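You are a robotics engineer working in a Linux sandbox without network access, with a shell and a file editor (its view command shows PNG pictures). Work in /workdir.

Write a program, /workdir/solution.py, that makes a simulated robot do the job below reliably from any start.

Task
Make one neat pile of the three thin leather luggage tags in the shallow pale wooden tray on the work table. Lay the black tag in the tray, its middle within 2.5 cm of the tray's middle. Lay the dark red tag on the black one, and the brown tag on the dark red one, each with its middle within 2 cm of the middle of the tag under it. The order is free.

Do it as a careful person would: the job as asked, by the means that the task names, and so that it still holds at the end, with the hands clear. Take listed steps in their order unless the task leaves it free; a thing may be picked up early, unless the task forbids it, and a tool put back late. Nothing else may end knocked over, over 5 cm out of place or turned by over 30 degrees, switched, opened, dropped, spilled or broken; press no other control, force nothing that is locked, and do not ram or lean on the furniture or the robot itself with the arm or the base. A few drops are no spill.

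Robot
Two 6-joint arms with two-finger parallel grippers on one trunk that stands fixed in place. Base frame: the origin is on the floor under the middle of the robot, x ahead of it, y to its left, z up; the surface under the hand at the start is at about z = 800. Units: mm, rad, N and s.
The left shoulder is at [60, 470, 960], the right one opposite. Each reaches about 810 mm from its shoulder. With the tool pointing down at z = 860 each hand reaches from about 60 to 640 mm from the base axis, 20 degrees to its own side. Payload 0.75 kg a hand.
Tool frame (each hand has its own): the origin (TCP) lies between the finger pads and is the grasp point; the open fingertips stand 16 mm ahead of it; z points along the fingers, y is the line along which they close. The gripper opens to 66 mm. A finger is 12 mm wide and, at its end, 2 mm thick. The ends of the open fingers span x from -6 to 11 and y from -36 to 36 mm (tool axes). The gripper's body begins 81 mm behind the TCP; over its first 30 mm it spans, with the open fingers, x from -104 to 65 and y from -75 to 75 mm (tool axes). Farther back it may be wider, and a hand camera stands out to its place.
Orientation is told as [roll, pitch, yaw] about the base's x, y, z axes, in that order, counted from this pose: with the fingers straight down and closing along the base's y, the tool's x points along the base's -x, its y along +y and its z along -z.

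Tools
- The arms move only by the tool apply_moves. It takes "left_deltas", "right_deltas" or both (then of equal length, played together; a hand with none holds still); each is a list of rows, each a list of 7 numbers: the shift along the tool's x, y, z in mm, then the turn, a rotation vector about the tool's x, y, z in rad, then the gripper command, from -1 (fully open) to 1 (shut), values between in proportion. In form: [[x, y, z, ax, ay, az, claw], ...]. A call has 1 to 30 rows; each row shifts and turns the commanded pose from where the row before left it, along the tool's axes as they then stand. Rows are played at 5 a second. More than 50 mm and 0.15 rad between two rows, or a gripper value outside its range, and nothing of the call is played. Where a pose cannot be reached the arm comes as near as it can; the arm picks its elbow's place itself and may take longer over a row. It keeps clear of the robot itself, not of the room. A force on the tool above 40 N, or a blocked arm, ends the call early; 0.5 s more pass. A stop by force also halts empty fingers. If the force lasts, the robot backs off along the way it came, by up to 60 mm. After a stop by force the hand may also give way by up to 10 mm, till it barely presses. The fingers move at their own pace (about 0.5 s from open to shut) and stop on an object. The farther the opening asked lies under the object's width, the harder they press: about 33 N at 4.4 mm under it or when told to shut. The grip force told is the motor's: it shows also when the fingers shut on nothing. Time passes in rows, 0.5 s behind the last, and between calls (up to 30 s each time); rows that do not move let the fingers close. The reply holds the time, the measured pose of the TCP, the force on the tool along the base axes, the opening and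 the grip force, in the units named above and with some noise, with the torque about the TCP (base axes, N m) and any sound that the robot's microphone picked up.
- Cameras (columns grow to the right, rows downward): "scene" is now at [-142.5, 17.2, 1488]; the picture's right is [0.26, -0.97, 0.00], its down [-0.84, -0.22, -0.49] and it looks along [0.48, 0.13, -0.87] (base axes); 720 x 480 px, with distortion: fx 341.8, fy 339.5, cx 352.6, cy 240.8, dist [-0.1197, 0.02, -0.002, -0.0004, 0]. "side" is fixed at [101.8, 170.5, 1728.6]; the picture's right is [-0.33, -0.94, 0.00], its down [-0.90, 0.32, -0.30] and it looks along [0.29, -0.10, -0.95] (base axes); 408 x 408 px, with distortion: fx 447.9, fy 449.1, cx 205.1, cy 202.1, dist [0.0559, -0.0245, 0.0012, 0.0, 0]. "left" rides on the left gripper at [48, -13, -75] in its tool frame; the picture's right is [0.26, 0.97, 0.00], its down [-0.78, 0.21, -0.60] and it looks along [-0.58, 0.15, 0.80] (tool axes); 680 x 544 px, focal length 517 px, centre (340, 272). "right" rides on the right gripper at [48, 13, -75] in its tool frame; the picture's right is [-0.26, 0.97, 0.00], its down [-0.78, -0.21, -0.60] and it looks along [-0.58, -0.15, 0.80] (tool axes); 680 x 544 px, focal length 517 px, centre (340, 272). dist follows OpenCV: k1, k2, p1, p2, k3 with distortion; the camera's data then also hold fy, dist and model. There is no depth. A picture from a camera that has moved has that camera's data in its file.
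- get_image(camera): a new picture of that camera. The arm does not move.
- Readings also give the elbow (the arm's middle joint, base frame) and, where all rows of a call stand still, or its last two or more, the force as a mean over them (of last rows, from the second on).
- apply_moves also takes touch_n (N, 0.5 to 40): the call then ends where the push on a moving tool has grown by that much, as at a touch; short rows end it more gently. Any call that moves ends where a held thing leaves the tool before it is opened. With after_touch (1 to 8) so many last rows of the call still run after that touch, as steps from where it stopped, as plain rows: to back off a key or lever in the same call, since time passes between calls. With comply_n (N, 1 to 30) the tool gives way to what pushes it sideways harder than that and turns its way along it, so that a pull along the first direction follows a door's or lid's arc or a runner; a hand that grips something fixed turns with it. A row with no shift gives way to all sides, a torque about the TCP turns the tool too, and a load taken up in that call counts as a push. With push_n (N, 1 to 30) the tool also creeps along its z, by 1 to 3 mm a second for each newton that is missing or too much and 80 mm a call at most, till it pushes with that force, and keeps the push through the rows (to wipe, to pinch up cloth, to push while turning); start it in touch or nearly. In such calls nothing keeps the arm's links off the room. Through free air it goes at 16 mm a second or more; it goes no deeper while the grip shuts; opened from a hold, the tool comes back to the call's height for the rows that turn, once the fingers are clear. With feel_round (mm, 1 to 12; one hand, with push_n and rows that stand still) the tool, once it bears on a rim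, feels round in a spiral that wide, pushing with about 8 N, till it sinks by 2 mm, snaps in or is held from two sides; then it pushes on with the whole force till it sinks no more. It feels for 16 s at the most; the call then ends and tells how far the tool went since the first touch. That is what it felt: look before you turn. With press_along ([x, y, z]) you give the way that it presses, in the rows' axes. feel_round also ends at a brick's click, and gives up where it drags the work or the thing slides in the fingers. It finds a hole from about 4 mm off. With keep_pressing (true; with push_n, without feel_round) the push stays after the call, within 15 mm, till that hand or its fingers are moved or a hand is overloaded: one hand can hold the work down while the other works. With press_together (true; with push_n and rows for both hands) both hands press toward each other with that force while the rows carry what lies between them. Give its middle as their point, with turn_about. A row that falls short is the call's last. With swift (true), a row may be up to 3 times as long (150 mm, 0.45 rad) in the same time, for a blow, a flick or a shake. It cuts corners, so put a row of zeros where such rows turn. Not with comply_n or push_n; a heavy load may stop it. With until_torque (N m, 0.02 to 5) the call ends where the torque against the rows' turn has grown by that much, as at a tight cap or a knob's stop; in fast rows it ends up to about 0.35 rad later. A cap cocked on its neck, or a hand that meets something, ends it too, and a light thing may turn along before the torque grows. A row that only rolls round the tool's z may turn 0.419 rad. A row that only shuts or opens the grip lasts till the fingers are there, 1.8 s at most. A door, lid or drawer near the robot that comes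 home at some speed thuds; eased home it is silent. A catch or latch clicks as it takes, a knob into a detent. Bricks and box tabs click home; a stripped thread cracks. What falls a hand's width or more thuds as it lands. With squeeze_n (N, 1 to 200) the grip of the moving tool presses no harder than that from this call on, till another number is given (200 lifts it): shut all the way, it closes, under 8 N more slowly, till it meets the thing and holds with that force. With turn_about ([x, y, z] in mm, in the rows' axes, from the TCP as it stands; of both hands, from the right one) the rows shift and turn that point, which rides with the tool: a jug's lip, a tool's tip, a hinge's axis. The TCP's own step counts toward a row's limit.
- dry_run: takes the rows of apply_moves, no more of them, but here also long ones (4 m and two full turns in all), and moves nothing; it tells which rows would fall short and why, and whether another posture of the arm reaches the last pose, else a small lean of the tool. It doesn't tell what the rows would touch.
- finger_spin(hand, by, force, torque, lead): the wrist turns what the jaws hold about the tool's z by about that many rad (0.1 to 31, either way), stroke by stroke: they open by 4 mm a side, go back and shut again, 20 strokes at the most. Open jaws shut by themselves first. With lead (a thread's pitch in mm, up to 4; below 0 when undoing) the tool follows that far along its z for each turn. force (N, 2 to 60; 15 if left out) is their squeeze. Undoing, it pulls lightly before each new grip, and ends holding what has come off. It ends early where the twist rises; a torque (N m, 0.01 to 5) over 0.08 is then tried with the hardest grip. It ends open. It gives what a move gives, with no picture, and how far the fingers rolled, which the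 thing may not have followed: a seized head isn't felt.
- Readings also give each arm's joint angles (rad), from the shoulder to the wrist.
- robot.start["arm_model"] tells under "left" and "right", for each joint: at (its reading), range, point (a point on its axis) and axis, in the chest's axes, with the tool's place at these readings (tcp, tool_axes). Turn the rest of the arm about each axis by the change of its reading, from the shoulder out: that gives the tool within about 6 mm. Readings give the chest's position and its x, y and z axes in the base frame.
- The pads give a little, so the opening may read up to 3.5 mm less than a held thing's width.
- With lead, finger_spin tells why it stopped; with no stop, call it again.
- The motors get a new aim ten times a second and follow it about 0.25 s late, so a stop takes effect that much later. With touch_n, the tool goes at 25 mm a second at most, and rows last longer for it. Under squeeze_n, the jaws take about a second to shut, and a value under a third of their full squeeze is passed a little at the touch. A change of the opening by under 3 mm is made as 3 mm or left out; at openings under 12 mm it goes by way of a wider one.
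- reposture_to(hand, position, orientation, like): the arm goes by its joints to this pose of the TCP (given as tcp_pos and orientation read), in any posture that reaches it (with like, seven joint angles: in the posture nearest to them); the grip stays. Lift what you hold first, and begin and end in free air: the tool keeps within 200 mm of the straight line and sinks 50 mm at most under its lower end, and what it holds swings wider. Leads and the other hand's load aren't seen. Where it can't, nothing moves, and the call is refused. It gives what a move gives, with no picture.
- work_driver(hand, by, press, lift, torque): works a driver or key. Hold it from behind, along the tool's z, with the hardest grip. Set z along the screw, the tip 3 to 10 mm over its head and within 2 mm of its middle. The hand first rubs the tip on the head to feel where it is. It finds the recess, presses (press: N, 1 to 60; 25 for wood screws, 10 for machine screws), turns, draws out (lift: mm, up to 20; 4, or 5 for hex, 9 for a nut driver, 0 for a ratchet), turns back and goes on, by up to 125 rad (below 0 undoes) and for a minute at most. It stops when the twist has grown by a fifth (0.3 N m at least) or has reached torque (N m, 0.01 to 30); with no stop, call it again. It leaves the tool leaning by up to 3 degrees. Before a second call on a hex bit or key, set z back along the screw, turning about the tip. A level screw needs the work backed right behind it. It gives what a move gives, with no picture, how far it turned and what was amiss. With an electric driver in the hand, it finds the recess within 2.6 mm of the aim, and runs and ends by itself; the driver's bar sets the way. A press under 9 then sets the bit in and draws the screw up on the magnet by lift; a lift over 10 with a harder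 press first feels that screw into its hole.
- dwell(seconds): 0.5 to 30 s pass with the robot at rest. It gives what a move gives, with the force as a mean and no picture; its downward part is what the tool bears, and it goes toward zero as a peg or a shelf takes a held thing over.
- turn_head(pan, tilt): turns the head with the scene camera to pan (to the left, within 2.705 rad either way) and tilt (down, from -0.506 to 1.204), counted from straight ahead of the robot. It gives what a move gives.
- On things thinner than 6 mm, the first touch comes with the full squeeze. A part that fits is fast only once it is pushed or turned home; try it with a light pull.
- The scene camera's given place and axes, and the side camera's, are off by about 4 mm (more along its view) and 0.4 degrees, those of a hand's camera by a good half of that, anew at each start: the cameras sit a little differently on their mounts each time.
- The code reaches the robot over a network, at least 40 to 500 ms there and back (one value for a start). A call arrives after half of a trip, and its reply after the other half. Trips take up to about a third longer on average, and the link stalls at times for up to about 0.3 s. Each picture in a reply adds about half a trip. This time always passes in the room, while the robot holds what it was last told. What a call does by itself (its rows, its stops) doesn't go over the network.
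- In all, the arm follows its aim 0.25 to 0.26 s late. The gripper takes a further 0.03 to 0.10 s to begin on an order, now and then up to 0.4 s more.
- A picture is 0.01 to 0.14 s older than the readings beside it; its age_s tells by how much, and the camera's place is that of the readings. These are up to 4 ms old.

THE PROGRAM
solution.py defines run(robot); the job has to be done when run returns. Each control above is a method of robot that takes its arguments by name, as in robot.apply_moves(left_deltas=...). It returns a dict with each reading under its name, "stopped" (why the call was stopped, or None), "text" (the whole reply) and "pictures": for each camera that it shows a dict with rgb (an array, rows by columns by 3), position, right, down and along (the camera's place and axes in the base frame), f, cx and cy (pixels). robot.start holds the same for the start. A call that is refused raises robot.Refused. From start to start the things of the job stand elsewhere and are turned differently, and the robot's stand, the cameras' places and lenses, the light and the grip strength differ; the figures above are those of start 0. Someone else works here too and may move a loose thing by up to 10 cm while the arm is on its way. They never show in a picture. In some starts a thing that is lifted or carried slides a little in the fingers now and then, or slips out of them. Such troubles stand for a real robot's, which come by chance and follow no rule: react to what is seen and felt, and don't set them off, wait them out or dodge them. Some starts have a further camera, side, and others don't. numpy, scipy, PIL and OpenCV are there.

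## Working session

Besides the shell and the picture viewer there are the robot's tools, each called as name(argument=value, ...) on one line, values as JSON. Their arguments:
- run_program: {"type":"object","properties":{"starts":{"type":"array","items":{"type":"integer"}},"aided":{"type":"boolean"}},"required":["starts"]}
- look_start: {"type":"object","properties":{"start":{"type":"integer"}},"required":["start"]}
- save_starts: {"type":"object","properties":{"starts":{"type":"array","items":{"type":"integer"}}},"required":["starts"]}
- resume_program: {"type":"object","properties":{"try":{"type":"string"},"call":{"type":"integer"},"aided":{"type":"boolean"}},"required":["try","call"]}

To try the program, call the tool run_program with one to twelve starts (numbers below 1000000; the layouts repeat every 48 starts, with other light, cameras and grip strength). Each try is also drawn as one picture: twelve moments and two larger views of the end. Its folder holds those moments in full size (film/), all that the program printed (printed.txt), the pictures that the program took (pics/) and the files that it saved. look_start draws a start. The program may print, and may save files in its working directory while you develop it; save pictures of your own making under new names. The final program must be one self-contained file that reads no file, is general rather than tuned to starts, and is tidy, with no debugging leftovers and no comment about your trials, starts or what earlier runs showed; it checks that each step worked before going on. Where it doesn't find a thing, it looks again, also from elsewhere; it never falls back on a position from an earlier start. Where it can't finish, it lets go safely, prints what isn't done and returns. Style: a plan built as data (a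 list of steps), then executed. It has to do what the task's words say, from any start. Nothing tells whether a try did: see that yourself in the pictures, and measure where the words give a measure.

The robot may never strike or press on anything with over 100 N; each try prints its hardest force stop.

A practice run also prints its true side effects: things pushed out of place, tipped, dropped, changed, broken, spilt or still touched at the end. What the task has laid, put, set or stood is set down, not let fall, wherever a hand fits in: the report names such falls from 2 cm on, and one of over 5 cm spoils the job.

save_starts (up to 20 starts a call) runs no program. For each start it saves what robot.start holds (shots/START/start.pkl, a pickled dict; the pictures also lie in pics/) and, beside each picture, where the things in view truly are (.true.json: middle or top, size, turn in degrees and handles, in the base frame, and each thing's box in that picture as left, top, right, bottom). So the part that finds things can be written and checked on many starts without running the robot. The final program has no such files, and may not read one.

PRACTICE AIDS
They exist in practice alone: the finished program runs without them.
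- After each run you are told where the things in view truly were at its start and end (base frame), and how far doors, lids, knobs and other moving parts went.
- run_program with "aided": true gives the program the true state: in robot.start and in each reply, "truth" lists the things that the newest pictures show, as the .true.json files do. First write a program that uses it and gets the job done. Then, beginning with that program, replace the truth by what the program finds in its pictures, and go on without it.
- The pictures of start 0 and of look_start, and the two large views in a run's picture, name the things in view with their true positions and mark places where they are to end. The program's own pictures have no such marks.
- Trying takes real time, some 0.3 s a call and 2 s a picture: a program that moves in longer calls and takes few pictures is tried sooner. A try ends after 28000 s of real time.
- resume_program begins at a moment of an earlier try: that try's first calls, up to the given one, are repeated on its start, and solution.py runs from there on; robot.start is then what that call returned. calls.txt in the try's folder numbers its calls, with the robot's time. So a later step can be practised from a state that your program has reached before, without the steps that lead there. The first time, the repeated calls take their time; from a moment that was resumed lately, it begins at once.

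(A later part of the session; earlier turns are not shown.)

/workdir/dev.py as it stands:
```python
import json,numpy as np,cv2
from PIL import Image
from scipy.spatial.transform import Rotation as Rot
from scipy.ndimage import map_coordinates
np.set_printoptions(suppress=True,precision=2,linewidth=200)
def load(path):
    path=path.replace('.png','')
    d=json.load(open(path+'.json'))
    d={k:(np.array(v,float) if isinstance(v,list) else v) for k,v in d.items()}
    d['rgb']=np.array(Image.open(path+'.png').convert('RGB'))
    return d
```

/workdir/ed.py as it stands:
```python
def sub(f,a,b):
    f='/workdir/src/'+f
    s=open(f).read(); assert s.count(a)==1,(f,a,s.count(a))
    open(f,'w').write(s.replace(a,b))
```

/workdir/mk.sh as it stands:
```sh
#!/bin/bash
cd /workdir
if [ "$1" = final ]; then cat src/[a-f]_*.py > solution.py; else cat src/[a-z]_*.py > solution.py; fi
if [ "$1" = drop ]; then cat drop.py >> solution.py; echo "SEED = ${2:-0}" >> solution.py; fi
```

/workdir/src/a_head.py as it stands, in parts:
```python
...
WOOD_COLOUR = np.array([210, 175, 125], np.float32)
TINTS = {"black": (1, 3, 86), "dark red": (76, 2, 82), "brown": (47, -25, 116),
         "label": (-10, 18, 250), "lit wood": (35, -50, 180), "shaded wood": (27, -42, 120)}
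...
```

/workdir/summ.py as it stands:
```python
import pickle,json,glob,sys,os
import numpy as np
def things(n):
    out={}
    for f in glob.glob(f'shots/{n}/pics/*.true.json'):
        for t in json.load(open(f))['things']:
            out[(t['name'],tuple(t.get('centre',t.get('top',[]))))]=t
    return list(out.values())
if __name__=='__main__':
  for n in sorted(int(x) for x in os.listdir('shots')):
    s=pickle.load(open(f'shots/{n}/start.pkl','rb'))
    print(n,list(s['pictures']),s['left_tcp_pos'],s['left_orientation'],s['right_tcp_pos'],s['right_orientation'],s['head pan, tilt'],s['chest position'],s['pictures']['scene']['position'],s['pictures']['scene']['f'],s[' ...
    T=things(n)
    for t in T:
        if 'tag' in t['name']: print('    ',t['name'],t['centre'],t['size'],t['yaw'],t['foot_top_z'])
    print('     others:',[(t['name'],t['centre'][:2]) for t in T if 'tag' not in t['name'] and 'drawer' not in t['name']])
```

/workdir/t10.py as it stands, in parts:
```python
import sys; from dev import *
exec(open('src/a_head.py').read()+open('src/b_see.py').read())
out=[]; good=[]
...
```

```bash
cd /workdir && cat src/c_eye.py src/d_arm.py
```

```text
def edge_line(grey, start, end, reach=4.0):
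    """The straight edge near the line from start to end, and how far it is from straight."""
    length = np.linalg.norm(end - start)
    points = start + np.linspace(0.12, 0.88, max(8, int(length)))[:, None] * (end - start)
    normal = (end - start)[::-1] * (-1, 1) / length
    offsets = np.arange(-reach, reach + 0.1, 0.5)
    probes = points[:, None] + offsets[:, None] * normal
    slope = np.diff(map_coordinates(grey, [probes[..., 1], probes[..., 0]], order=1, mode="nearest"))
    slope *= np.sign(slope.sum())
    slope = np.maximum(slope - 0.3 * slope.max(axis=1, keepdims=True), 0) + 1e-9
    points += (slope @ (offsets[1:] - 0.25) / slope.sum(axis=1))[:, None] * normal
    dx, dy, x, y = cv2.fitLine(points.astype(np.float32), cv2.DIST_HUBER, 0.5, 0.01, 0.01).ravel()
    line = np.array([-dy, dx, dy * x - dx * y], float)
    return line, np.percentile(np.abs(points @ line[:2] + line[2]), 85)


def crossing(line, other):
    point = np.cross(line, other)
    return point[:2] / (point[2] or 1e-9)


def quadrangles(rgb):
    """The corners of all white four-sided patches that lie wholly in the picture."""
    grey = rgb.mean(axis=2)
    found = []
    for outline in bright_patches(rgb):
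        hull = cv2.convexHull(outline)
        corners = cv2.approxPolyDP(hull, 0.025 * cv2.arcLength(hull, True), True)
        if len(corners) != 4 or cv2.contourArea(outline) < 0.7 * cv2.contourArea(hull):
            continue
        corners = corners[:, 0].astype(float)
        if any(np.linalg.norm(corners.mean(0) - other.mean(0)) < 5 for other in found):
            continue
        for _ in range(2):
            lines, bends = zip(*(edge_line(grey, corners[i - 1], corners[i]) for i in range(4)))
            refined = np.array([crossing(lines[i], lines[(i + 1) % 4]) for i in range(4)])
            if np.abs(refined - corners).max() > 25:
                break
            corners = refined
        else:
            middles = (corners + np.roll(corners, 1, axis=0)) / 2
            if max(bends) < 0.9 and (middles > 3).all() and (middles < np.array(grey.shape[::-1]) - 4).all():
                found.append(corners)
    return found


class HandEye:
    """A hand camera; all that it tells is in the frame of its tool."""

    def __init__(self, link, hand):
        self.link, self.hand = link, hand
        self.mount = None

    def view(self):
        view = View(self.link.call("get_image", camera=self.hand)["pictures"][self.hand])
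        to_tool = np.linalg.inv(self.link.pose(self.hand))
        view.place, view.axes = transform(to_tool, view.place), to_tool[:3, :3] @ view.axes
        if self.mount:
            view.place, view.axes = self.mount
        return view

    def calibrate(self):
        """Find where the camera truly sits, from the outlines of the wide open fingertips."""
        if self.mount:
            return True
        view = self.view()
        grey = view.rgb[..., 0].astype(float)
        smooth = np.log(cv2.GaussianBlur(grey, (0, 0), 1.5) + 20)
        shifts = grid(np.arange(-50, 51, 2), np.arange(-50, 51, 2)).reshape(-1, 1, 2)
        model, seen = [], []
        for side in (-1, 1):
            outline = FINGER_OUTLINE * (1, side, 1)
            chain = view.pixels(outline)
            contrast = 0
            for start, end in zip(chain, chain[1:]):
                normal = 3 * side * (end - start)[::-1] * (-1, 1) / np.linalg.norm(end - start)
                probes = np.linspace(start, end, 10)[1:-1] + shifts
                light, dark = (map_coordinates(smooth, (probes + way * normal).T[::-1], order=1)
                               for way in (1, -1))
                contrast = contrast + (light - dark).mean(axis=0)
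            chain = chain + shifts[contrast.argmax()]
            lines, bends = zip(*(edge_line(grey, *ends, reach=7) for ends in zip(chain, chain[1:])))
            if max(bends) > 1.0:
                return False
            model += [outline[1], outline[2]]
            seen += [crossing(*lines[:2]), crossing(*lines[1:])]
        fit = least_squares(lambda error: (view.pixels(np.array(model) - error) - seen).ravel(), np.zeros(3))
        if np.abs(fit.fun).max() < 4 and np.abs(fit.x).max() < 12:
            self.mount = view.place + fit.x, view.axes
        return bool(self.mount)


def tag_in_view(view, expected, within=40.0, turned=25 * DEG):
    """The pose of the tag that lies about where it is expected, from its label; else None."""
    def moved(change):
        return expected @ frame(LABEL_MIDDLE + change[:3], change[3:]) @ frame(-LABEL_MIDDLE)

    predicted = view.pixels(transform(expected, LABEL))
    best = within, None
    for corners in quadrangles(view.rgb):
        orders = [np.roll(way, k, axis=0) for way in (corners, corners[::-1]) for k in range(4)]
        corners = max(orders, key=lambda c: ((c - c.mean(0)) * (predicted - predicted.mean(0))).sum())

        def misfit(change):
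            return np.r_[(view.pixels(transform(moved(change), LABEL)) - corners).ravel(), change[3:5]]

        fit = least_squares(misfit, np.zeros(6), x_scale=[1, 1, 1, 0.004, 0.004, 0.01], max_nfev=60)
        shift = np.linalg.norm(fit.x[:3])
        if np.abs(fit.fun[:8]).max() < 0.6 and np.linalg.norm(fit.x[3:]) < turned and shift < best[0]:
            best = shift, moved(fit.x)
    return best[1]


# ------------------------------------------------------------------ the arms

class Link:
    """The robot, with its newest readings."""

    def __init__(self, robot):
        self.robot, self.reading = robot, dict(robot.start)

    def call(self, control, **arguments):
        try:
            reply = getattr(self.robot, control)(**arguments)
        except self.robot.Refused as refusal:
            raise Setback(f"{control} was refused: {refusal}") from refusal
        self.reading.update(reply)
        return reply

    def pose(self, hand):
        turn = Rotation.from_euler("xyz", self.reading[f"{hand}_orientation"]).as_rotvec()
        return frame(self.reading[f"{hand}_tcp_pos"], turn) @ POINTING_DOWN @ frame(TCP_TO_HAND)


class Arm:
    """One arm: what it reaches, and moves that allow for the lag of its soft joints."""

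    FRICTION_LAG = np.array([3, 14, 5, 4, 4, 2]) * 1e-3
    FRICTION_TORQUE = 2.4
    WRIST_TO_TOOL = frame(turn=(0, -np.pi / 2, 0)) @ POINTING_DOWN

    def __init__(self, link, hand):
        self.link, self.hand = link, hand
        self.eye = HandEye(link, hand)
        model = link.reading["arm_model"][hand]
        chain = np.array([model["point"][1], model["point"][3], model["point"][5], model["tcp"]])
        self.shoulder = chain[0] + link.reading["chest position"]
        self.upper, self.fore, tool = np.linalg.norm(np.diff(chain, axis=0), axis=1)
        self.wrist_to_hand = TCP_TO_HAND + (0, 0, tool)
        self.side = np.sign(self.shoulder[1])
        self.home = holding(flat((340, 400 * self.side), TABLE_Z + 170, -0.6 * self.side),
                            Grip(hand, 0, 10 * DEG, 0))
        self.command = self.pose()
        self.directions, self.sag = np.zeros(6), np.zeros(6)
        self.touching = False
        self.opening = WIDE_OPEN
        self.offsets = []

    def pose(self):
        return self.link.pose(self.hand)

    def note_offset(self, surveyed, read):
        """Remember how a pose in this arm's readings differs from the same pose in the survey."""
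        self.offsets.insert(0, (surveyed, difference(surveyed, read)))

    def as_read(self, surveyed):
        """A surveyed pose as this arm's readings will have it, by the nearest and newest offset."""
        if not self.offsets:
            return surveyed
        _, offset = min(self.offsets, key=lambda noted: max(apart(noted[0], surveyed), 40))
        return changed(surveyed, offset)

    def gap(self):
        return self.link.reading[f"{self.hand}_finger_gap"]

    def holds_tag(self):
        """Whether the shut fingers stand a tag's width apart, less the give of their pads."""
        return self.opening == 0 and -3.5 < self.gap() - 2 * TAG_HALF[1] < 1.0

    def lag(self):
        """About how far the command has to rise or sink before the hand follows."""
        return np.linalg.norm(self.pose()[:2, 3] - self.shoulder[:2]) / 100

    def stretch(self, pose):
        return transform(pose, -self.wrist_to_hand) - self.shoulder

    def joints(self, pose):
        """Waist, shoulder, elbow and the three wrist angles for a pose of the hand."""
        wrist = self.stretch(pose)
        span = np.linalg.norm(wrist)
        near, far = (np.arccos(min(1.0, (a * a + span * span - b * b) / (2 * a * span)))
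                     for a, b in ((self.upper, self.fore), (self.fore, self.upper)))
        waist, slope = np.arctan2(wrist[1], wrist[0]), np.arccos(wrist[2] / span)
        forearm = frame(turn=(0, 0, waist)) @ frame(turn=(0, slope + far - np.pi / 2, 0))
        w = forearm[:3, :3].T @ pose[:3, :3] @ self.WRIST_TO_TOOL[:3, :3].T
        return np.array([waist, slope - near, near + far, np.arctan2(w[1, 0], -w[2, 0]),
                         np.arccos(np.clip(w[0, 0], -1, 1)), np.arctan2(w[0, 1], w[0, 2])])

    def placed(self, joints):
        waist, shoulder, elbow, twist, bend, roll = joints
        return (frame(self.shoulder, (0, 0, waist)) @ frame(turn=(0, shoulder - np.pi / 2, 0))
                @ frame((self.upper, 0, 0), (0, elbow, 0)) @ frame((self.fore, 0, 0), (twist, 0, 0))
                @ frame(turn=(0, bend, 0)) @ frame(turn=(roll, 0, 0))
                @ self.WRIST_TO_TOOL @ frame(self.wrist_to_hand))

    def reaches(self, way, slack=0.0):
        """Whether a way stays clear of full stretch, joint limits and a straight wrist."""
        longest = 0.94 * (self.upper + self.fore) + slack
        if not all(130 - slack < np.linalg.norm(self.stretch(pose)) < longest for pose in way):
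            return False
        poses = way[:1] + [p for a, b in zip(way, way[1:]) for p in between(a, b, 40, 0.25)]
        joints = np.array([self.joints(pose) for pose in poses])
        give = slack / 100
        return bool((np.abs(joints[:, [0, 3, 4, 5]]) < np.array([1.8, 2.2, 1.9, 2.7]) + give).all()
                    and (joints[:, 4] > 0.3 - give).all()
                    and (np.abs(np.diff(joints, axis=0)) < 1.0).all())

    def play(self, poses, rest=1, **options):
        """Command the hand through these poses, and let it rest for some rows."""
        claw = 1 - 2 * self.opening / WIDE_OPEN
        way = [self.command]
        for pose in poses:
            way += between(way[-1], pose, 45, 0.14)
        way += [way[-1]] * rest
        tcps = [pose @ frame(-TCP_TO_HAND) for pose in way]
        rows = [difference(np.eye(4), np.linalg.inv(a) @ b).tolist() + [claw]
                for a, b in zip(tcps, tcps[1:])]
        for first in range(0, len(rows), 30):
            part = rows[first:first + 30]
            reply = self.link.call("apply_moves", **{f"{self.hand}_deltas": part}, **options)
            if reply["stopped"]:
                self.command, self.directions = self.pose(), np.zeros(6)
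                raise Setback(reply["stopped"])
            self.command = way[first + len(part)]

    def go(self, *goals, stride=30.0):
        """Move through the goals, leading each joint by its friction and the hand by its sag."""
        way = [self.pose()]
        for goal in goals:
            way += between(way[-1], goal, stride, stride / 300)
        before = self.joints(way[0])
        if not self.touching:
            sag = difference(self.placed(before + self.FRICTION_LAG * self.directions), self.command)
            self.sag = np.r_[np.clip(sag[:3], -35, 35), np.clip(sag[3:], -0.08, 0.08)]
        self.touching = False
        commands = []
        for pose in way[1:]:
            joints = self.joints(pose)
            turning = np.abs(joints - before) > 0.002
            self.directions = np.where(turning, np.sign(joints - before), self.directions)
            before = np.where(turning, joints, before)
            commands.append(changed(self.placed(joints + self.FRICTION_LAG * self.directions), self.sag))
        self.play(commands)

    def settle(self, goal, within, stride=12.0, tries=3):
        """Move to the goal and correct until the readings agree with it."""
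        for _ in range(tries):
            off = difference(self.pose(), goal)
            if np.linalg.norm(off[:3]) > within or np.linalg.norm(off[3:]) > within * 0.4 * DEG:
                self.go(goal, stride=stride)

    def nudge(self, shift):
        """Shift the command slowly and as it is, without any correction."""
        self.play(between(self.command, frame(shift) @ self.command, 6, 1), rest=0)

    def open_to(self, opening):
        self.opening = opening
        self.play([], squeeze_n=SQUEEZE)

    def shut(self):
        """Shut the fingers, and ease the hand up while they stick on what they stand on."""
        self.open_to(0)
        for _ in range(4):
            if self.gap() > 2 * TAG_HALF[1]:
                self.play([lifted(self.command, 0.6 * self.lag())], rest=3)

    def touch_down(self, lowest, steps=3):
        """Sink in short steps, at most to the given height; tell whether the hand came to bear.

        It bears when it has not followed the last so many steps, which are then taken back.
        """
        lever = np.linalg.norm(self.stretch(self.pose())[:2]) / 1000
        lead, heights = self.lag(), [self.pose()[2, 3]]
        self.touching = True
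        while heights[-1] > lowest and len(heights) < 15 * steps:
            self.nudge((0, 0, -lead / steps))
            heights.append(self.pose()[2, 3])
            pushing = self.link.reading[f"{self.hand}_wrist_force"][2] * lever > self.FRICTION_TORQUE
            if pushing and len(heights) > steps and heights[-1 - steps] - heights[-1] < lead / 4:
                self.nudge((0, 0, lead))
                return True
        return False

    def rise(self, height):
        self.settle(lifted(self.pose(), height), height / 3, stride=height / 3)

    def park(self):
        if np.linalg.norm(difference(self.pose(), self.home)[:3]) > 30:
            clear = at_level(backed(self.pose(), 20), max(self.pose()[2, 3], TABLE_Z + 110))
            self.go(clear, self.home)
```

```bash
cd /workdir && cat src/e_plan.py src/f_job.py; cat src/z_dev.py | head -80
```

```text
# ------------------------------------------------------------------ planning

def viewpoint(hand, grip, height):
    """A pose above and behind a grip, from which the hand camera sees the whole label."""
    return lifted(backed(hand, height * np.tan(grip.lean + 20 * DEG)), height)


def beneath(tags, colour):
    """The colours of the tags that bear this one; tags are listed from the bottom up."""
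    borne = [colour]
    for name in reversed(list(takewhile(colour.__ne__, tags))):
        if any(overlap(tags[name], tags[other], -1) for other in borne):
            borne.append(name)
    return borne[1:]


class Planner:
    """Makes the list of steps that leads from a surveyed table to the finished pile."""

    CELL = 8
    RELAY_COST = 3.0
    CRAMPED_COST = 2.5

    def __init__(self, arms, table, tray, tags, pile, failed_grips):
        self.arms, self.tray, self.tags = arms, tray, tags
        self.pile, self.failed_grips = pile, failed_grips
        self.places, bare = table.bare(self.CELL)
        ours = np.min([outside(tray, TRAY_HALF, self.places)]
                      + [outside(tag, TAG_HALF, self.places) for tag in tags.values()], axis=0)
        foreign = ~bare & (ours > 16)
        behind_front_edge = np.cumsum(bare, axis=0) * self.CELL
        self.things = self.places[foreign & (behind_front_edge > 60)]
        self.off_limits = self.places[foreign | (behind_front_edge <= 60)]
        self.table_top = ~foreign & (behind_front_edge > self.CELL) & (outside(tray, TRAY_HALF, self.places) > 0)
        self.rated = {}

    def steps(self, piling_hand, may_slide):
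        wanted = PILE[len(self.pile):]
        if wanted and wanted[0] not in self.tags:
            raise Setback(f"the {wanted[0]} tag is not to be seen")
        loose = [colour for colour in reversed(self.tags) if colour in wanted]
        on_site = [colour for colour in loose if self.on_site(self.tags[colour])]
        if self.pile and not on_site and apart(self.tags[PILE[0]], self.tray) > CENTRED:
            return self.slide(self.pile[-1], self.tray[:2, 3] - self.tags[PILE[0]][:2, 3])
        for colour in loose:
            in_the_way = colour in on_site or wanted[0] in beneath(self.tags, colour)
            if (in_the_way or colour == wanted[0]) and self.cramped(colour):
                if may_slide or not self.grips(colour, self.tags[colour], self.tags):
                    if (shift := self.loosening(colour)) is not None:
                        return self.slide(colour, shift)
            if in_the_way and (self.pile or colour != wanted[0]):
                return self.relay(colour)
        return self.piling(list(takewhile(self.tags.__contains__, wanted)), piling_hand)

    def on_site(self, tag):
        """Whether a loose tag lies on the pile or where the pile is to be."""
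        return (outside(self.tray, 0, border(tag)).min() < 48
                or any(overlap(tag, self.tags[colour], 10) for colour in self.pile))

    def piling(self, wanted, piling_hand):
        """The steps that pile as many of the wanted tags as can be planned for now."""
        for count in range(len(wanted), 0, -1):
            for hand, goal in self.pile_poses(wanted[:count], piling_hand):
                with suppress(Setback):
                    return self.piling_by(hand, wanted[:count], goal)
        if wanted:
            raise Setback(f"no hand can bring the {wanted[0]} tag to the tray's middle")
        return []

    def piling_by(self, hand, wanted, goal):
        steps = []
        for count, colour in enumerate(wanted):
            if steps and self.cramped(colour):
                break
            _, grip = self.best_grip(colour, self.tags[colour], hand, goal)
            if grip is None:
                steps += self.relay(colour, hand, goal, gone=wanted[:count + 1])
                _, grip = self.best_grip(colour, steps[-1].goal, hand, goal)
            steps += [Step("pick", colour, grip), Step("lay on pile", colour, grip, goal),
                      Step("check pile", colour)]
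        return steps

    # -------------------------------------------------------------- grips

    def can_reach(self, tag, grip):
        arm = self.arms[grip.hand]
        hand = holding(arm.as_read(tag), grip)
        return (transform(holding(tag, grip), BODY_CORNERS)[:, 2].min() > TABLE_Z + TRAY_RIM + 6
                and arm.reaches([arm.home, viewpoint(hand, grip, 75), hand, lifted(hand, CARRY_HEIGHT)]))

    def can_carry(self, tag, grip, goal):
        arm = self.arms[grip.hand]
        start, end = holding(arm.as_read(tag), grip), holding(arm.as_read(goal), grip)
        return arm.reaches([lifted(start, CARRY_HEIGHT), lifted(end, CARRY_HEIGHT), end])

    def posture_cost(self, tag, grip):
        """What speaks against a hand's pose: its lean, and other things under its body."""
        length = 70 + 160 * np.sin(grip.lean)
        body = tag @ frame(turn=(0, 0, grip.end)) @ frame((-grip.short - length / 2, 0, 0))
        clearance = outside(body, (length / 2, 75), self.things).min(initial=99)
        return 12 * (grip.lean - LEANS[0]) ** 2 + 0.1 * np.clip(25 - clearance, 0, 50)

    def grips(self, colour, tag, tags):
        """The grips within reach, the best first: their cost, the part due to cramped fingers, the grip."""
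        key = colour, tag.tobytes()
        if key not in self.rated:
            spots = grid(np.arange(-44, 45, 2), np.r_[-40:-21:2, 22:41:2])
            points = transform(tag, at_height(spots, 0))
            others = [other for name, other in tags.items() if name != colour]
            blocked = spots[ground(self.tray, others, points) > points[..., 2] + TAG_THICK / 2]
            rated = []
            for end, short in product((0, np.pi), (9, 2, 18, 27)):
                sweep = frame(turn=(0, 0, end)) @ frame((2.5 - short, 0, 0))
                room = outside(sweep, (6.5, PICK_OPENING / 2 + 2), blocked).min(initial=99)
                cramp = 0.7 * max(6 - room, 0)
                for hand, lean in product(HANDS, LEANS):
                    grip = Grip(hand, end, lean, short)
                    failures = sum(np.mean([a == b for a, b in zip(grip, failed)]) ** 2
                                   for failed in self.failed_grips[colour])
                    if self.can_reach(tag, grip):
                        cost = cramp + self.posture_cost(tag, grip) + 0.15 * abs(short - 9) + 2 * failures
                        rated.append((cost, cramp, grip))
            least = min([cramp for _, cramp, _ in rated], default=0)
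            self.rated[key] = sorted(r for r in rated if r[1] <= max(least + 0.5, self.CRAMPED_COST))
        return self.rated[key]

    def best_grip(self, colour, tag, hand, goal):
        """The cost of taking a tag straight to the pile, and the grip; None if there is none."""
        for cost, _, grip in self.grips(colour, tag, self.tags):
            if grip.hand == hand and self.can_carry(tag, grip, goal):
                return cost + self.posture_cost(goal, grip) / 2, grip
        return np.inf, None

    def pile_poses(self, wanted, piling_hand):
        """The hands that can do the piling, the better first, each with the pose it gives the tags."""
        options = {hand: [] for hand in HANDS}
        for hand in HANDS:
            if self.pile:
                top = self.tags[self.pile[-1]]
                goals = [(10.0 * (hand != piling_hand) + 8 * flip, top @ frame(turn=(0, 0, flip * np.pi)))
                         for flip in (0, 1)]
            else:
                goals = [(0.3 * abs(np.sin(turn)), self.tray @ frame((0, 0, TRAY_FLOOR), (0, 0, turn)))
                         for turn in np.arange(0, 360, 10) * DEG]
            for cost, goal in goals:
                for easiest in self.laying_grips(hand, goal)[:1]:
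                    by_relay = self.RELAY_COST + 1.5 * self.posture_cost(goal, easiest) + 0.15 * (easiest.short - 9)
                    direct = [self.best_grip(colour, self.tags[colour], hand, goal) for colour in wanted]
                    cost += sum(price if grip else by_relay for price, grip in direct)
                    options[hand].append((cost, hand, goal))
        best = [min(found, key=itemgetter(0)) for found in options.values() if found]
        return [option[1:] for option in sorted(best, key=itemgetter(0))]

    def laying_grips(self, hand, goal):
        """The few easiest grips with which a hand can lay a tag on the pile."""
        key = hand, goal.tobytes()
        if key not in self.rated:
            grips = (Grip(hand, end, lean, short) for short, lean, end in product((9, 18, 27), LEANS, (0, np.pi)))
            self.rated[key] = list(islice((grip for grip in grips if self.can_carry(goal, grip, goal)), 3))
        return self.rated[key]

    # -------------------------------------------------------------- detours

    def relay(self, colour, hand=None, goal=None, gone=()):
        """Steps that lay a tag on a free spot, from which the given hand can take it to the goal."""
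        tag, free = self.tags[colour], self.table_top.copy()
        for name in set(self.tags) - set(gone):
            free &= outside(self.tags[name], TAG_HALF, self.places) > 4
        room = self.CELL * cv2.distanceTransform(free.astype(np.uint8), cv2.DIST_L2, 5)
        places, room = self.places[::3, ::3].reshape(-1, 2), room[::3, ::3].ravel()
        toward = (tag if goal is None else goal)[:2, 3]
        cost = (np.linalg.norm(places - tag[:2, 3], axis=1) + 0.5 * np.linalg.norm(places - toward, axis=1)
                + 4 * np.maximum(85 - room, 0))
        grips = [rated for name in HANDS
                 for rated in islice((r for r in self.grips(colour, tag, self.tags) if r[2].hand == name), 4)]
        spots = [(cost[k] + 60 * abs(turn) + 200 * price, k, turn, grip) for k in np.flatnonzero(room > 60)
                 for turn in np.arange(-150, 181, 30) * DEG for price, _, grip in grips]
        for _, k, turn, grip in sorted(spots):
            spot = flat(places[k], TABLE_Z, yaw_of(tag) + turn)
            if self.can_carry(tag, grip, spot) and (goal is None or self.serves(spot, hand, goal)):
                if goal is None or self.best_grip(colour, spot, hand, goal)[1]:
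                    return [Step("pick", colour, grip), Step("lay aside", colour, grip, spot)]
        raise Setback(f"the {colour} tag is out of reach")

    def serves(self, spot, hand, goal):
        """Whether an easy grip takes a tag from the spot to the goal, even from a little off the spot."""
        near = [frame((x, y, 0)) @ spot for x, y in 15 * SQUARE]
        return any(all(self.can_reach(tag, grip) and self.can_carry(tag, grip, goal) for tag in near)
                   for grip in self.laying_grips(hand, goal))

    def cramp(self, colour, tag, tags):
        return min([cramp for _, cramp, _ in self.grips(colour, tag, tags)], default=np.inf)

    def cramped(self, colour):
        """Whether a tag can hardly be gripped where it lies."""
        return (self.cramp(colour, self.tags[colour], self.tags) > self.CRAMPED_COST
                or len(self.failed_grips[colour]) > 1)

    def loosening(self, colour):
        """The shift that gives the fingers room at a cramped tag; None if none helps."""
        now = self.cramp(colour, self.tags[colour], self.tags) + 2 * len(self.failed_grips[colour])
        best = now, None
        for distance, angle in product((10, 18, 28, 40, 60, 90), np.arange(0, 360, 30) * DEG):
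            angle += yaw_of(self.tray)
            shift = distance * np.array([np.cos(angle), np.sin(angle)])
            if 0.02 * distance < best[0] and all(self.slid(colour, shift * part) for part in (0.25, 0.5, 1)):
                tags = self.slid(colour, shift)
                for price, cramp, _ in self.grips(colour, tags[colour], tags)[:1]:
                    cost = 0.02 * distance + cramp + 0.2 * price + 1.5 * (not on_wood(tags[colour]))
                    best = min(best, (cost, shift), key=itemgetter(0))
        return best[1]

    def slid(self, colour, shift):
        """The tags after one has slid, taking those under it along; None if anything is in their way."""
        tags = dict(self.tags)
        moving = beneath(tags, colour)[::-1] + [colour]
        for k, name in enumerate(moving):
            old = tags[name]
            others = [tag for other, tag in tags.items() if other not in moving[k:]]
            tags[name] = resting(frame((*shift, 0)) @ old, self.tray, others)
            margins = [outside(tag, 0, self.off_limits).min(initial=99) for tag in (old, tags[name])]
            if tags[name][2, 3] > old[2, 3] + 0.5 or margins[1] <= min(margins[0], 50):
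                return None
        return tags

    def slide(self, colour, shift):
        tag = self.tags[colour]
        goal = frame((*shift, 0)) @ tag
        grips = [Grip(hand, end, lean, 0) for hand, end, lean in product(HANDS, np.arange(0, 360, 30) * DEG, LEANS)]
        grips = [grip for grip in grips if self.can_reach(tag, grip) and self.can_reach(goal, grip)]
        if not grips:
            raise Setback(f"the {colour} tag is out of reach")

        def cost(grip):
            stretch = np.linalg.norm(self.arms[grip.hand].stretch(holding(tag, grip)))
            return self.posture_cost(tag, grip) + stretch / 200 + self.failed_grips[colour].count(grip)

        return [Step("slide", colour, min(grips, key=cost), goal)]


# ------------------------------------------------------------------ the job

class Job:
    """What is known of the table, and the steps that change it."""

    OUTLOOKS = [("scene", (0.0, 0.88)), ("scene", (0.35, 0.95)), ("scene", (-0.35, 0.8)), ("side", None)]

    def __init__(self, robot):
        self.link = Link(robot)
        self.arms = {hand: Arm(self.link, hand) for hand in HANDS}
        self.outlooks = [outlook for outlook in self.OUTLOOKS if outlook[0] in robot.start["pictures"]]
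        self.head = None
        self.table, self.tray = None, None
        self.seen, self.tags = {}, {}
        self.pile, self.piling_hand = [], None
        self.handled = list(PILE)
        self.failed_grips = {colour: [] for colour in PILE}
        self.slides = 0
        self.held = self.taken_from = self.laid_at = None
        self.actions = {"pick": self.pick, "slide": self.slide, "lay aside": self.lay_aside,
                        "lay on pile": self.lay_on_pile, "check pile": self.check_pile}

    # -------------------------------------------------------------- looking at the table

    def map_from(self, outlook):
        camera, head = outlook
        if head and head != self.head:
            self.link.call("turn_head", pan=head[0], tilt=head[1])
            self.head = head
        return TableMap(View(self.link.call("get_image", camera=camera)["pictures"][camera]))

    def survey(self):
        """Find the tray and the tags with the hands out of the way, from elsewhere if need be."""
        for arm in self.arms.values():
            arm.park()
        wanted = set(PILE) - set(self.pile)
< truncated lines 277-355 >
...der another one.
                cover = min(loose, key=lambda name: apart(tags[name], tags[colour]))
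                tags[colour], tags[cover] = tags[cover], lifted(tags[cover], TAG_THICK)
        planner = Planner(self.arms, self.table, self.tray, tags, self.pile, self.failed_grips)
        return planner.steps(self.piling_hand, may_slide=self.slides < 2)

    # -------------------------------------------------------------- picking and sliding

    def sight_tag(self, arm, expected, within):
        """A tag's pose in the arm's readings, from its hand camera; None if it isn't there."""
        view = arm.eye.view()
        tag = tag_in_view(view, np.linalg.inv(arm.pose()) @ expected, within)
        return None if tag is None else arm.pose() @ tag

    def find_tag(self, arm, colour, expected, within, sidesteps=()):
        """Sight a tag, stepping aside to look again in case a finger hides its label."""
        for sidestep in (0, *sidesteps):
            if sidestep:
                arm.go(arm.pose() @ frame((0, sidestep, 0)))
            tag = self.sight_tag(arm, expected, within)
            if tag is not None:
                return tag
        raise Setback(f"the hand camera does not see the {colour} tag where it was")

    def calibrate(self, arm):
        """Calibrate the hand camera, turning the hand until bare wood lies behind the fingers."""
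        for turn in (0.0, 0.4, -0.4, 0.8):
            if not arm.eye.mount:
                arm.opening = WIDE_OPEN
                arm.go(changed(arm.home, np.array([0, -100 * abs(turn), 0, 0, 0, -turn]) * arm.side))
                arm.eye.calibrate()

    def approach(self, colour, grip):
        """Bring the open hand close over a tag; return the tag's pose in the arm's readings."""
        arm = self.arms[grip.hand]
        self.failed_grips[colour].append(grip)
        self.calibrate(arm)
        arm.opening = PICK_OPENING
        tag = arm.as_read(self.tags[colour])
        hand = holding(tag, grip)
        arm.go(viewpoint(hand, grip, 90), backed(viewpoint(hand, grip, 70), 15))
        tag = self.find_tag(arm, colour, tag, 45, sidesteps=(20, -40))
        if not arm.offsets and on_wood(self.tags[colour]):
            arm.note_offset(self.tags[colour], tag)
        hand = holding(tag, grip)
        if not arm.reaches([arm.pose(), hand, lifted(hand, CARRY_HEIGHT)], slack=20):
            raise Setback(f"the {colour} tag is out of reach for this grip")
        arm.go(viewpoint(hand, grip, 27), stride=20)
        return self.find_tag(arm, colour, tag, 25, sidesteps=(8, -16))

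    def close_in(self, colour, grip):
        """Bring the open fingers down on both sides of the tag, by sight; return its pose.

        They go down to the wood, but stop short of anything else that the tag lies on.
        """
        arm, tag = self.arms[grip.hand], self.approach(colour, grip)
        if on_wood(self.tags[colour]):
            start, lowest, steps, depths = 3.5, -1.0, 3, (-4.0, 2.8)
        else:
            start, lowest, steps, depths = 4.5, 3.0, 7, (0.8, 3.5)
        for _ in range(7):
            arm.go(viewpoint(holding(tag, grip), grip, 12), stride=12)
            arm.settle(viewpoint(holding(tag, grip), grip, 12), 3.5, tries=2)
            tag = self.find_tag(arm, colour, tag, 15)
            hand = holding(tag, grip)
            off = difference(np.eye(4), np.linalg.inv(viewpoint(hand, grip, 12)) @ arm.pose())
            if abs(off[1]) < 2.5 and np.hypot(off[3], off[5]) < 1.6 * DEG:
                arm.go(lifted(hand, start), stride=4)
                arm.touch_down(hand[2, 3] + lowest, steps)
                tag = self.find_tag(arm, colour, tag, 15)
                if depths[0] < (np.linalg.inv(tag) @ arm.pose())[2, 3] < depths[1]:
                    return tag
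                arm.rise(10)
        raise Setback(f"the fingers did not get down beside the {colour} tag")

    def pick(self, step):
        arm, colour = self.arms[step.grip.hand], step.colour
        self.slides = 0
        tag = self.close_in(colour, step.grip)
        self.held, self.taken_from = np.linalg.inv(arm.pose()) @ tag, tag
        self.handled.sort(key=colour.__eq__)
        arm.shut()
        if not arm.holds_tag():
            arm.open_to(PICK_OPENING)
            raise Setback(f"the fingers did not close on the {colour} tag alone")
        if on_wood(self.tags[colour]):
            arm.note_offset(self.tags[colour], tag)
        self.carry(arm, arm.pose())
        self.check_hold(arm)
        self.failed_grips[colour].clear()

    def check_hold(self, arm):
        """See how the tag sits in the fingers now."""
        seen = tag_in_view(arm.eye.view(), self.held, 25)
        if seen is not None:
            self.held = seen

    def slide(self, step):
        """Press lightly on a tag's middle and draw it, with any tags under it, to the goal."""
        arm, colour = self.arms[step.grip.hand], step.colour
        self.slides += 1
        start, shift = self.tags[colour], difference(self.tags[colour], step.goal)[:3]
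        press = holding(self.approach(colour, step.grip) @ frame((0, 0, TAG_THICK)), step.grip)
        arm.opening = SLIDE_OPENING
        arm.go(lifted(press, 14), stride=12)
        arm.go(lifted(press, 4), stride=5)
        if not arm.touch_down(press[2, 3] - 10):
            raise Setback(f"the fingers did not meet the {colour} tag")
        count = int(np.linalg.norm(shift) / 25) + 1
        for _ in range(count):
            arm.nudge(shift / count - (0, 0, 2))
            arm.touch_down(press[2, 3] - 20)
        arm.rise(20)
        self.tags.update({name: frame(shift) @ self.tags[name] for name in beneath(self.tags, colour) + [colour]})
        self.survey()
        if apart(self.tags[colour], start) < 0.4 * np.linalg.norm(shift):
            raise Setback(f"the {colour} tag did not slide")
        self.failed_grips[colour].clear()

    # -------------------------------------------------------------- laying

    def carry(self, arm, goal):
        """Carry the tag low over the table to above the goal, feeling that it is still held."""
        height = arm.as_read(at_level(goal, TABLE_Z + CARRY_HEIGHT))[2, 3]
        start, goal = at_level(arm.pose(), height), at_level(goal, height)
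        for pose in [start] + between(start, goal, 100, 0.5):
            arm.settle(pose, 7, stride=18)
            if not arm.holds_tag():
                raise Setback("the tag slipped out of the fingers")

    def hand_for(self, arm, goal, grip):
        """The hand's pose that puts the held tag on a surveyed goal, however it sits in the fingers."""
        goal = arm.as_read(goal)
        planned = holding(goal, grip)
        turn = difference(planned, goal @ np.linalg.inv(self.held))[3:]
        for most in (min(12 * DEG, LEANS[-1] + 3 * DEG - grip.lean), 0):
            turn[:2] *= min(1, most / (np.linalg.norm(turn[:2]) + 1e-9))
            hand = changed(planned, np.r_[0, 0, 0, turn])
            hand = frame(goal[:3, 3] - (hand @ self.held)[:3, 3]) @ hand
            if arm.reaches([hand], slack=20):
                return hand
        raise Setback("the place for the tag is out of reach for this grip")

    def set_down(self, arm, goal, grip):
        """Lay the held tag on a surveyed goal, let go and draw back."""
        self.carry(arm, self.hand_for(arm, goal, grip))
        self.check_hold(arm)
        hand = self.hand_for(arm, goal, grip)
        self.carry(arm, hand)
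        for height in np.linspace(arm.pose()[2, 3], hand[2, 3] + 6, 3)[1:]:
            arm.go(at_level(hand, height), stride=5)
        over = arm.pose() @ self.held
        if not arm.touch_down(hand[2, 3] - 20):
            raise Setback("nothing bore the tag where it was to be laid")
        laid = arm.pose() @ self.held
        arm.open_to(RELEASE_OPENING)
        arm.rise(15)
        arm.opening = PICK_OPENING
        arm.go(viewpoint(hand, grip, 28), stride=12)
        self.laid_at = self.sight_tag(arm, laid, 25)
        if self.laid_at is not None and apart(self.laid_at, over) < 7:
            # The next tag will drift in the same way while it is lowered, so it is aimed alike.
            self.laid_at[:2, 3] = over[:2, 3]

    def lay_aside(self, step):
        self.set_down(self.arms[step.grip.hand], step.goal, step.grip)
        self.survey()
        if step.colour not in self.seen or apart(self.tags[step.colour], step.goal) > 25:
            raise Setback(f"the {step.colour} tag is not where it was laid aside")

    def pile_goal(self, step):
        """Where the step's tag belongs, as the tray and the pile are known to lie now."""
        base, yaw = self.tray, yaw_of(step.goal)
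        if self.pile:
            base = self.tags[self.pile[-1]]
            yaw += wrap(2 * (yaw_of(base) - yaw)) / 2
        return flat(base[:2, 3], TABLE_Z + TRAY_FLOOR + TAG_THICK * len(self.pile), yaw)

    def lay_on_pile(self, step):
        arm, goal = self.arms[step.grip.hand], self.pile_goal(step)
        self.carry(arm, self.hand_for(arm, goal, step.grip))
        if self.table.rim_likeness(self.map_from(self.outlooks[0]), self.tray) < 0.5:
            raise Setback("the tray has been moved")
        self.set_down(arm, goal, step.grip)
        self.piling_hand = step.grip.hand

    def check_pile(self, step):
        before = dict(self.tags)
        self.survey()
        if step.colour in self.seen and self.laid_at is not None:
            arm, top = self.arms[self.piling_hand], self.tags[step.colour]
            if top[2, 2] > 0.999 and apart(arm.as_read(top), self.laid_at) < 25:
                arm.note_offset(top, self.laid_at)
        if self.pile[-1:] != [step.colour]:
            raise Setback(f"the {step.colour} tag does not lie as it should")
        for colour in PILE[len(self.pile):]:
            if colour in before and apart(self.tags[colour], before[colour]) > 15:
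                raise Setback(f"the {colour} tag has been moved")

    def let_go(self):
        """Set down whatever a hand still holds, and lift the open fingers clear of it."""
        for arm in self.arms.values():
            with suppress(Setback):
                if arm.opening == 0:
                    arm.play([])
                if arm.holds_tag():
                    self.carry(arm, self.taken_from @ np.linalg.inv(self.held))
            with suppress(Setback):
                if arm.holds_tag():
                    arm.touch_down(TABLE_Z - 15)
            with suppress(Setback):
                if arm.opening == 0:
                    arm.open_to(PICK_OPENING)
                if arm.pose()[2, 3] < TABLE_Z + 40:
                    arm.rise(30)


def run(robot):
    job = Job(robot)
    trouble = "the pile did not come right"
    for _ in range(MOST_PLANS):
        try:
            job.survey()
            plan = job.plan()
            if not plan:
                print("The three tags are piled in the tray.")
                return
            for step in plan:
                job.actions[step.action](step)
        except Setback as setback:
            trouble = setback
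            print(f"Setback: {setback}.")
            job.let_go()
    for arm in job.arms.values():
        with suppress(Setback):
            arm.park()
    print(f"Not done: {trouble}. On the pile: {', '.join(job.pile) or 'no tag'}.")


# ---- development logging only
import time as _time
np.set_printoptions(suppress=True, precision=1, linewidth=200)
def _p(T):
    if T is None: return 'None'
    e = Rotation.from_matrix(T[:3, :3]).as_euler('ZYX', degrees=True)
    return f"{T[:3,3]} ypr{e}"
def _d(d): return f"{d[:3]} {d[3:]/DEG}"
def _wrap(cls, name, after=None, before=None):
    f = getattr(cls, name)
    def g(self, *a, **k):
        if before: before(self, *a, **k)
        r = f(self, *a, **k)
        if after: after(self, r, *a, **k)
        return r
    setattr(cls, name, g)
_n = [0]
_log = open('log.txt', 'w')
def _pr(*a): print(f"[{_n[0]}]", *a, file=_log, flush=True)
def _call(self, r, control, **k):
    _n[0] += 1
    if r.get('stopped'): _pr('STOPPED', r['stopped'])
    for l in r['text'].splitlines():
        if any(w in l for w in ('sound', 'short', 'heard', 'microphone')): _pr('TEXT', l)
    if 'truth' in r:
        now = [f"{t['name'][-4:]}{[int(x) for x in t['centre']]} {t['yaw']:.0f} t{t['tilt']}" for t in r['truth'] if 'tag' in t['name']]
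        new = [x for x in now if x not in _last]
        if new: _pr('           truth', *new)
        _last[:] = now
_last = []
_wrap(Link, 'call', _call)
_wrap(Arm, 'go', lambda s, r, *g, **k: _pr('      go', s.hand[0], s.pose()[:3, 3], 'err', _d(difference(g[-1], s.pose())), 'F', s.link.reading[s.hand + '_wrist_force'], 'gap', s.link.reading[s.hand + '_finger_gap'], 't', s.link.reading['t']))
_wrap(Arm, 'open_to', lambda s, r, o: _pr('   open_to', o, 'gap', s.link.reading[s.hand + '_finger_gap'], s.link.reading[s.hand + '_gripper_force'], s.pose()[:3, 3]))
_wrap(Arm, 'shut', lambda s, r: _pr('   shut gap', s.gap(), s.pose()[:3, 3]))
_wrap(Arm, 'touch_down', lambda s, r, l, n=3: _pr('   touched', r, s.pose()[:3, 3], 'lowest', round(l, 1)))
_wrap(Arm, 'play', lambda s, r, p, **k: k.get('rest') == 0 and _pr('       sink', s.pose()[:3, 3], 'F', s.link.reading[s.hand + '_wrist_force'], 'tq', round(s.link.reading[s.hand + '_wrist_force'][2] * np.linalg.norm(s.stretch(s.pose())[:2]) / 1000, 1)))
_wrap(Job, 'hand_for', lambda s, r, arm, g, gr: _pr('   hand_for', _p(g), '->', r[:3, 3]))
_wrap(HandEye, 'calibrate', lambda s, r: _pr('   calibrate', s.hand, r, s.mount and s.mount[0]))
_wrap(Job, 'sight_tag', lambda s, r, arm, e, w: _pr('   sight', _p(r), '' if r is None else 'hand in tag ' + _p(np.linalg.inv(r) @ arm.pose() @ POINTING_DOWN)))
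def _hb(s, arm): s._h = s.held
_wrap(Job, 'check_hold', lambda s, r, arm: _pr('   hold', 'UNSEEN' if s._h is s.held else '', _p(np.linalg.inv(s.held) @ POINTING_DOWN)), _hb)
_wrap(Job, 'survey', lambda s, r: _pr(' survey tray', _p(s.tray), ' | '.join(c[:3] + ('' if c in s.seen else '?') + _p(t) for c, t in s.tags.items()), len(s.pile)))
_wrap(TableMap, 'rim_likeness', lambda s, r, *a: _pr('   likeness', round(r, 2)))
_wrap(Arm, 'note_offset', lambda s, r, a, b: _pr('   offset', s.hand, _d(difference(a, b))))
_wrap(TableMap, 'overhang', lambda s, r, t, c: _pr('   overhang', round(r, 1), _p(t)))
_wrap(TableMap, 'best_rim', lambda s, r, m, rad, *a: rad > 200 and _pr('   rim score', round(float(r[0]), 4), _p(r[1])))
def _st(x): return f"{x.action} {x.colour} " + (f"{x.grip.hand} end{x.grip.end:.0f} lean{x.grip.lean/DEG:.0f} short{x.grip.short} " if x.grip else '') + (_p(x.goal) if x.goal is not None else '')
_wrap(Job, 'plan', lambda s, r: _pr('PLAN', '; '.join(_st(x) for x in r if x.action.startswith('lay'))))
for _a in ('slide', 'pick', 'lay_aside', 'lay_on_pile', 'check_pile'):
    _wrap(Job, _a, before=lambda s, x: _pr('STEP', _st(x)))
def _si(self, *a):
    Exception.__init__(self, *a); _pr('SETBACK', *a)
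Setback.__init__ = _si
```

```bash
cd /workdir && sed -n 28,125p src/f_job.py; ./lg 012_start59 2>/dev/null | grep -n -i -E "slide|SETBACK|survey" | cut -c1-260 | head -40; ls runs | tail -5
```

```text
            self.link.call("turn_head", pan=head[0], tilt=head[1])
            self.head = head
        return TableMap(View(self.link.call("get_image", camera=camera)["pictures"][camera]))

    def survey(self):
        """Find the tray and the tags with the hands out of the way, from elsewhere if need be."""
        for arm in self.arms.values():
            arm.park()
        wanted = set(PILE) - set(self.pile)
        sights = []
        for outlook in self.outlooks:
            table = self.map_from(outlook)
            tray, seen = table.tray(), table.tags()
            if tray is None and self.table and self.table.rim_likeness(table, self.tray) > 0.7:
                tray = self.tray
            pile_missed = bool(self.pile) and self.pile[-1] not in seen and not self.covered(self.pile[-1], seen)
            sights.append((len(wanted - set(seen)) + pile_missed + 3 * (tray is None), outlook, table, tray, seen))
            if sights[-1][0] == 0:
                break
        _, outlook, table, tray, seen = min(sights, key=lambda sight: sight[0])
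        if tray is None:
            raise Setback("the tray is not to be seen")
        if outlook != self.outlooks[0]:
            self.outlooks.sort(key=lambda other: other != outlook)
            for arm in self.arms.values():
                arm.offsets.clear()
        if self.pile:
            self.move_pile(self.tray, tray)
        if self.pile and self.pile[-1] in seen:
            self.move_pile(self.tags[self.pile[-1]], self.on_pile(table, seen, self.pile[-1]))
        self.table, self.tray, self.seen = table, tray, seen
        self.pile = list(PILE[:next(count for count in (3, 2, 1, 0) if self.piled(count))])
        self.place_tags()

    def covered(self, colour, seen):
        return any(overlap(tag, self.tags[colour], 5) for name, tag in seen.items() if name != colour)

    def on_pile(self, table, seen, colour):
        """A tag's pose, given that it lies at its level of the pile."""
        return table.raised(seen[colour], TRAY_FLOOR + TAG_THICK * PILE.index(colour))

    def piled(self, count):
        """Whether the first so many tags lie neatly on each other in the tray."""
        if count == 0:
            return True
        *lower, colour = PILE[:count]
        if any(name in self.seen or name not in self.tags for name in lower):
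            return False
        if colour not in self.seen:
            return colour in self.pile and self.covered(colour, self.seen)
        top = self.on_pile(self.table, self.seen, colour)
        base = self.tags[lower[-1]] if lower else self.tray
        return (in_tray(top, self.tray) and (colour in self.pile or apart(top, base) < NEAT)
                and (not lower or self.table.overhang(top, count) < NEAT))

    def move_pile(self, before, now):
        """Take the pile to have moved as a whole, like an oblong thing that had and has these poses."""
        turn = wrap(2 * (yaw_of(now) - yaw_of(before))) / 2
        motion = flat(now[:2, 3], 0, turn) @ flat(-before[:2, 3], 0, 0)
        self.tags.update({colour: motion @ self.tags[colour] for colour in self.pile})

    def place_tags(self):
        """Work out how high and how tilted the tags lie, and list them from the bottom up."""
        before, tags = self.tags, {}
        for colour in sorted(self.handled, key=lambda name: (self.pile + [name]).index(name) + (name in self.seen)):
            if colour not in self.seen:
                if colour in before:
                    tags[colour] = before[colour]
            elif colour in self.pile:
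                tags[colour] = self.on_pile(self.table, self.seen, colour)
            else:
                heights = np.arange(0, 24, 2.0)
                poses = [resting(self.table.raised(self.seen[colour], height), self.tray, tags.values())
                         for height in heights]
                labels = np.array([transform(pose, LABEL_MIDDLE)[2] - TAG_THICK - TABLE_Z for pose in poses])
                tags[colour] = poses[np.abs(labels - heights).argmin()]
            if colour in before and apart(tags[colour], before[colour]) > 8:
                self.failed_grips[colour].clear()
        self.tags = tags

    def plan(self):
        tags = dict(self.tags)
        loose = [colour for colour in self.seen if colour not in self.pile]
        for colour in set(tags) - set(self.seen) - set(self.pile):
            if not loose:
                del tags[colour]
            elif not self.covered(colour, self.seen):
                # A tag that shows nowhere may have been carried off under another one.
                cover = min(loose, key=lambda name: apart(tags[name], tags[colour]))
                tags[colour], tags[cover] = tags[cover], lifted(tags[cover], TAG_THICK)
        planner = Planner(self.arms, self.table, self.tray, tags, self.pile, self.failed_grips)
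        return planner.steps(self.piling_hand, may_slide=self.slides < 2)

    # -------------------------------------------------------------- picking and sliding

    def sight_tag(self, arm, expected, within):
        """A tag's pose in the arm's readings, from its hand camera; None if it isn't there."""
        view = arm.eye.view()
2:[4] survey tray [597.6 -7.3 800. ] ypr[84.5 0. 0. ] bla[414.5 71.5 800. ] ypr[-90. -0. 0.] | dar[393. -76.5 800. ] ypr[-90. -0. 0.] | bro[497.1 214. 800. ] ypr[-91.5 -0. 0. ] 0
41:[43] survey tray [597.6 -7.3 800. ] ypr[84. 0. 0.] bla[596.4 -2.5 804. ] ypr[-127.5 0. 0. ] | dar[393. -76.5 800. ] ypr[-90. -0. 0.] | bro[497.1 214. 800. ] ypr[-91.5 -0. 0. ] 1
79:[81] survey tray [597.6 -7.3 800. ] ypr[84. 0. 0.] bla?[596.4 -2.5 804. ] ypr[-127.5 0. 0. ] | dar[595.2 0.8 809. ] ypr[-129. 0. 0.] | bro[497.1 214. 800. ] ypr[-91.5 -0. 0. ] 2
114:[119] survey tray [597.6 -7.3 800. ] ypr[84. 0. 0.] bla?[596.7 -2.6 804. ] ypr[-126. 0. 0.] | dar[595.5 0.6 809. ] ypr[-127.5 0. 0. ] | bro[439.6 62. 800. ] ypr[-91.5 -0. 0. ] 2
133:[139] SETBACK PRACTICE DROP of brown, 59 mm short
135:[141] survey tray [597.6 -7.3 800. ] ypr[84. 0. 0.] bla?[596.4 -2.5 804. ] ypr[-127.5 0. 0. ] | dar[595.2 0.7 809. ] ypr[-129. 0. 0.] | bro[543.4 23. 811. ] ypr[-106.2 -2.6 -14.3] 2
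137:[141] STEP slide brown left end1 lean46 short0 [488.5 -1.4 811. ] ypr[-106.2 -2.6 -14.3]
153:[174] survey tray [597.6 -7.3 800. ] ypr[84. 0. 0.] bla?[596.6 -2.8 804. ] ypr[-126. 0. 0.] | dar[595.4 0.4 809. ] ypr[-127.5 0. 0. ] | bro[525.6 23.2 808.3] ypr[-100.2 1.6 19.9] 2
154:[174] SETBACK the brown tag did not slide
156:[175] survey tray [597.6 -7.3 800. ] ypr[84. 0. 0.] bla?[596.3 -2.7 804. ] ypr[-127.5 0. 0. ] | dar[595.1 0.6 809. ] ypr[-129. 0. 0.] | bro[525.6 23.3 808.4] ypr[-100.5 0. 22.8] 2
158:[175] STEP slide brown left end1 lean20 short0 [497.8 26.3 808.4] ypr[-100.5 0. 22.8]
175:[205] survey tray [599.1 -8. 800. ] ypr[83.5 0. 0. ] bla?[597.9 -3.7 804. ] ypr[-127.5 0. 0. ] | dar[596.7 -0.4 809. ] ypr[-129. 0. 0.] | bro[524.5 22. 807.6] ypr[-98.9 0.9 19.3] 2
176:[205] SETBACK the brown tag did not slide
178:[206] survey tray [599.1 -8. 800. ] ypr[83.5 0. 0. ] bla?[597.8 -3.8 804. ] ypr[-127.5 0. 0. ] | dar[596.7 -0.5 809. ] ypr[-129. 0. 0.] | bro[524.5 21.9 807.6] ypr[-98.9 0.9 19.3] 2
210:[245] survey tray [599.9 -7.7 800. ] ypr[85. 0. 0.] bla?[598.1 -4. 804. ] ypr[-127.5 0. 0. ] | dar[597. -0.7 809. ] ypr[-129. 0. 0.] | bro[440.2 12.5 800. ] ypr[-99. -0. 0.] 2
253:[288] survey tray [599.9 -7.7 800. ] ypr[85. 0. 0.] bla?[598.1 -4. 804. ] ypr[-127.5 0. 0. ] | dar?[597. -0.7 809. ] ypr[-129. 0. 0.] | bro[600. 1.9 814. ] ypr[-130.5 0. 0. ] 3
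256:[289] survey tray [599.9 -7.7 800. ] ypr[85. 0. 0.] bla?[598.1 -4. 804. ] ypr[-127.5 0. 0. ] | dar?[597. -0.8 809. ] ypr[-129. 0. 0.] | bro[600. 1.8 814. ] ypr[-130.5 0. 0. ] 3
011_start62
012_start50
012_start59
012_start61
012_start63
```

```bash
cd /workdir && ./mk.sh && (for a in runs scene side; do echo == $a; timeout 180 python t20.py $a; done) > /tmp/before.txt 2>&1; python - <<'E'
from ed import sub
sub('a_head.py','"black": (1, 3, 86), "dark red": (76, 2, 82), "brown": (47, -25, 116)','"black": (7, -1, 90), "dark red": (83, 0, 84), "brown": (52, -27, 118)')
E
./mk.sh && (for a in runs scene side; do echo == $a; timeout 180 python t20.py $a; done) > /tmp/after.txt 2>&1; cat /tmp/before.txt | cut -c1-150; echo; echo AFTER; cat /tmp/after.txt | cut -c1-150
```

```text
== runs
004_start0 | dark red 3 0.55 2.14
005_start0 | dark red 3 0.56 2.15
011_start48 | black miss | dark red 3 0.52 1.77
012_start50 | dark red 7 0.48 1.84
012_start61 | black 2 0.52 1.98
34
== scene
0 | dark red 4 0.58 2.21
100 | dark red miss
109 | brown miss
114 | black miss
4 | dark red miss
96 | dark red 10 0.45 2.2
97 | dark red 5 0.59 2.6
40
== side
110 | black miss
114 | dark red miss
115 | brown miss
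13 | black miss
19 | dark red miss
5 | brown miss
96 | black miss
40

AFTER
== runs
004_start0 | dark red 3 0.5 2.14
005_start0 | dark red 3 0.51 2.15
009_start6 | dark red 2 0.57 2.28
011_start48 | dark red 3 0.51 1.77
012_start50 | dark red miss
34
== scene
0 | dark red 5 0.51 2.22
100 | dark red miss
109 | brown miss
114 | black 7 0.55 1.93
13 | brown miss
4 | dark red miss
6 | dark red 2 0.59 2.3
96 | dark red miss
97 | dark red 5 0.54 2.6
40
== side
0 | dark red 5 0.59 2.65
110 | black miss
114 | dark red miss
115 | brown miss
13 | black miss
16 | dark red 8 0.55 2.63
19 | dark red miss
5 | brown miss
40
```

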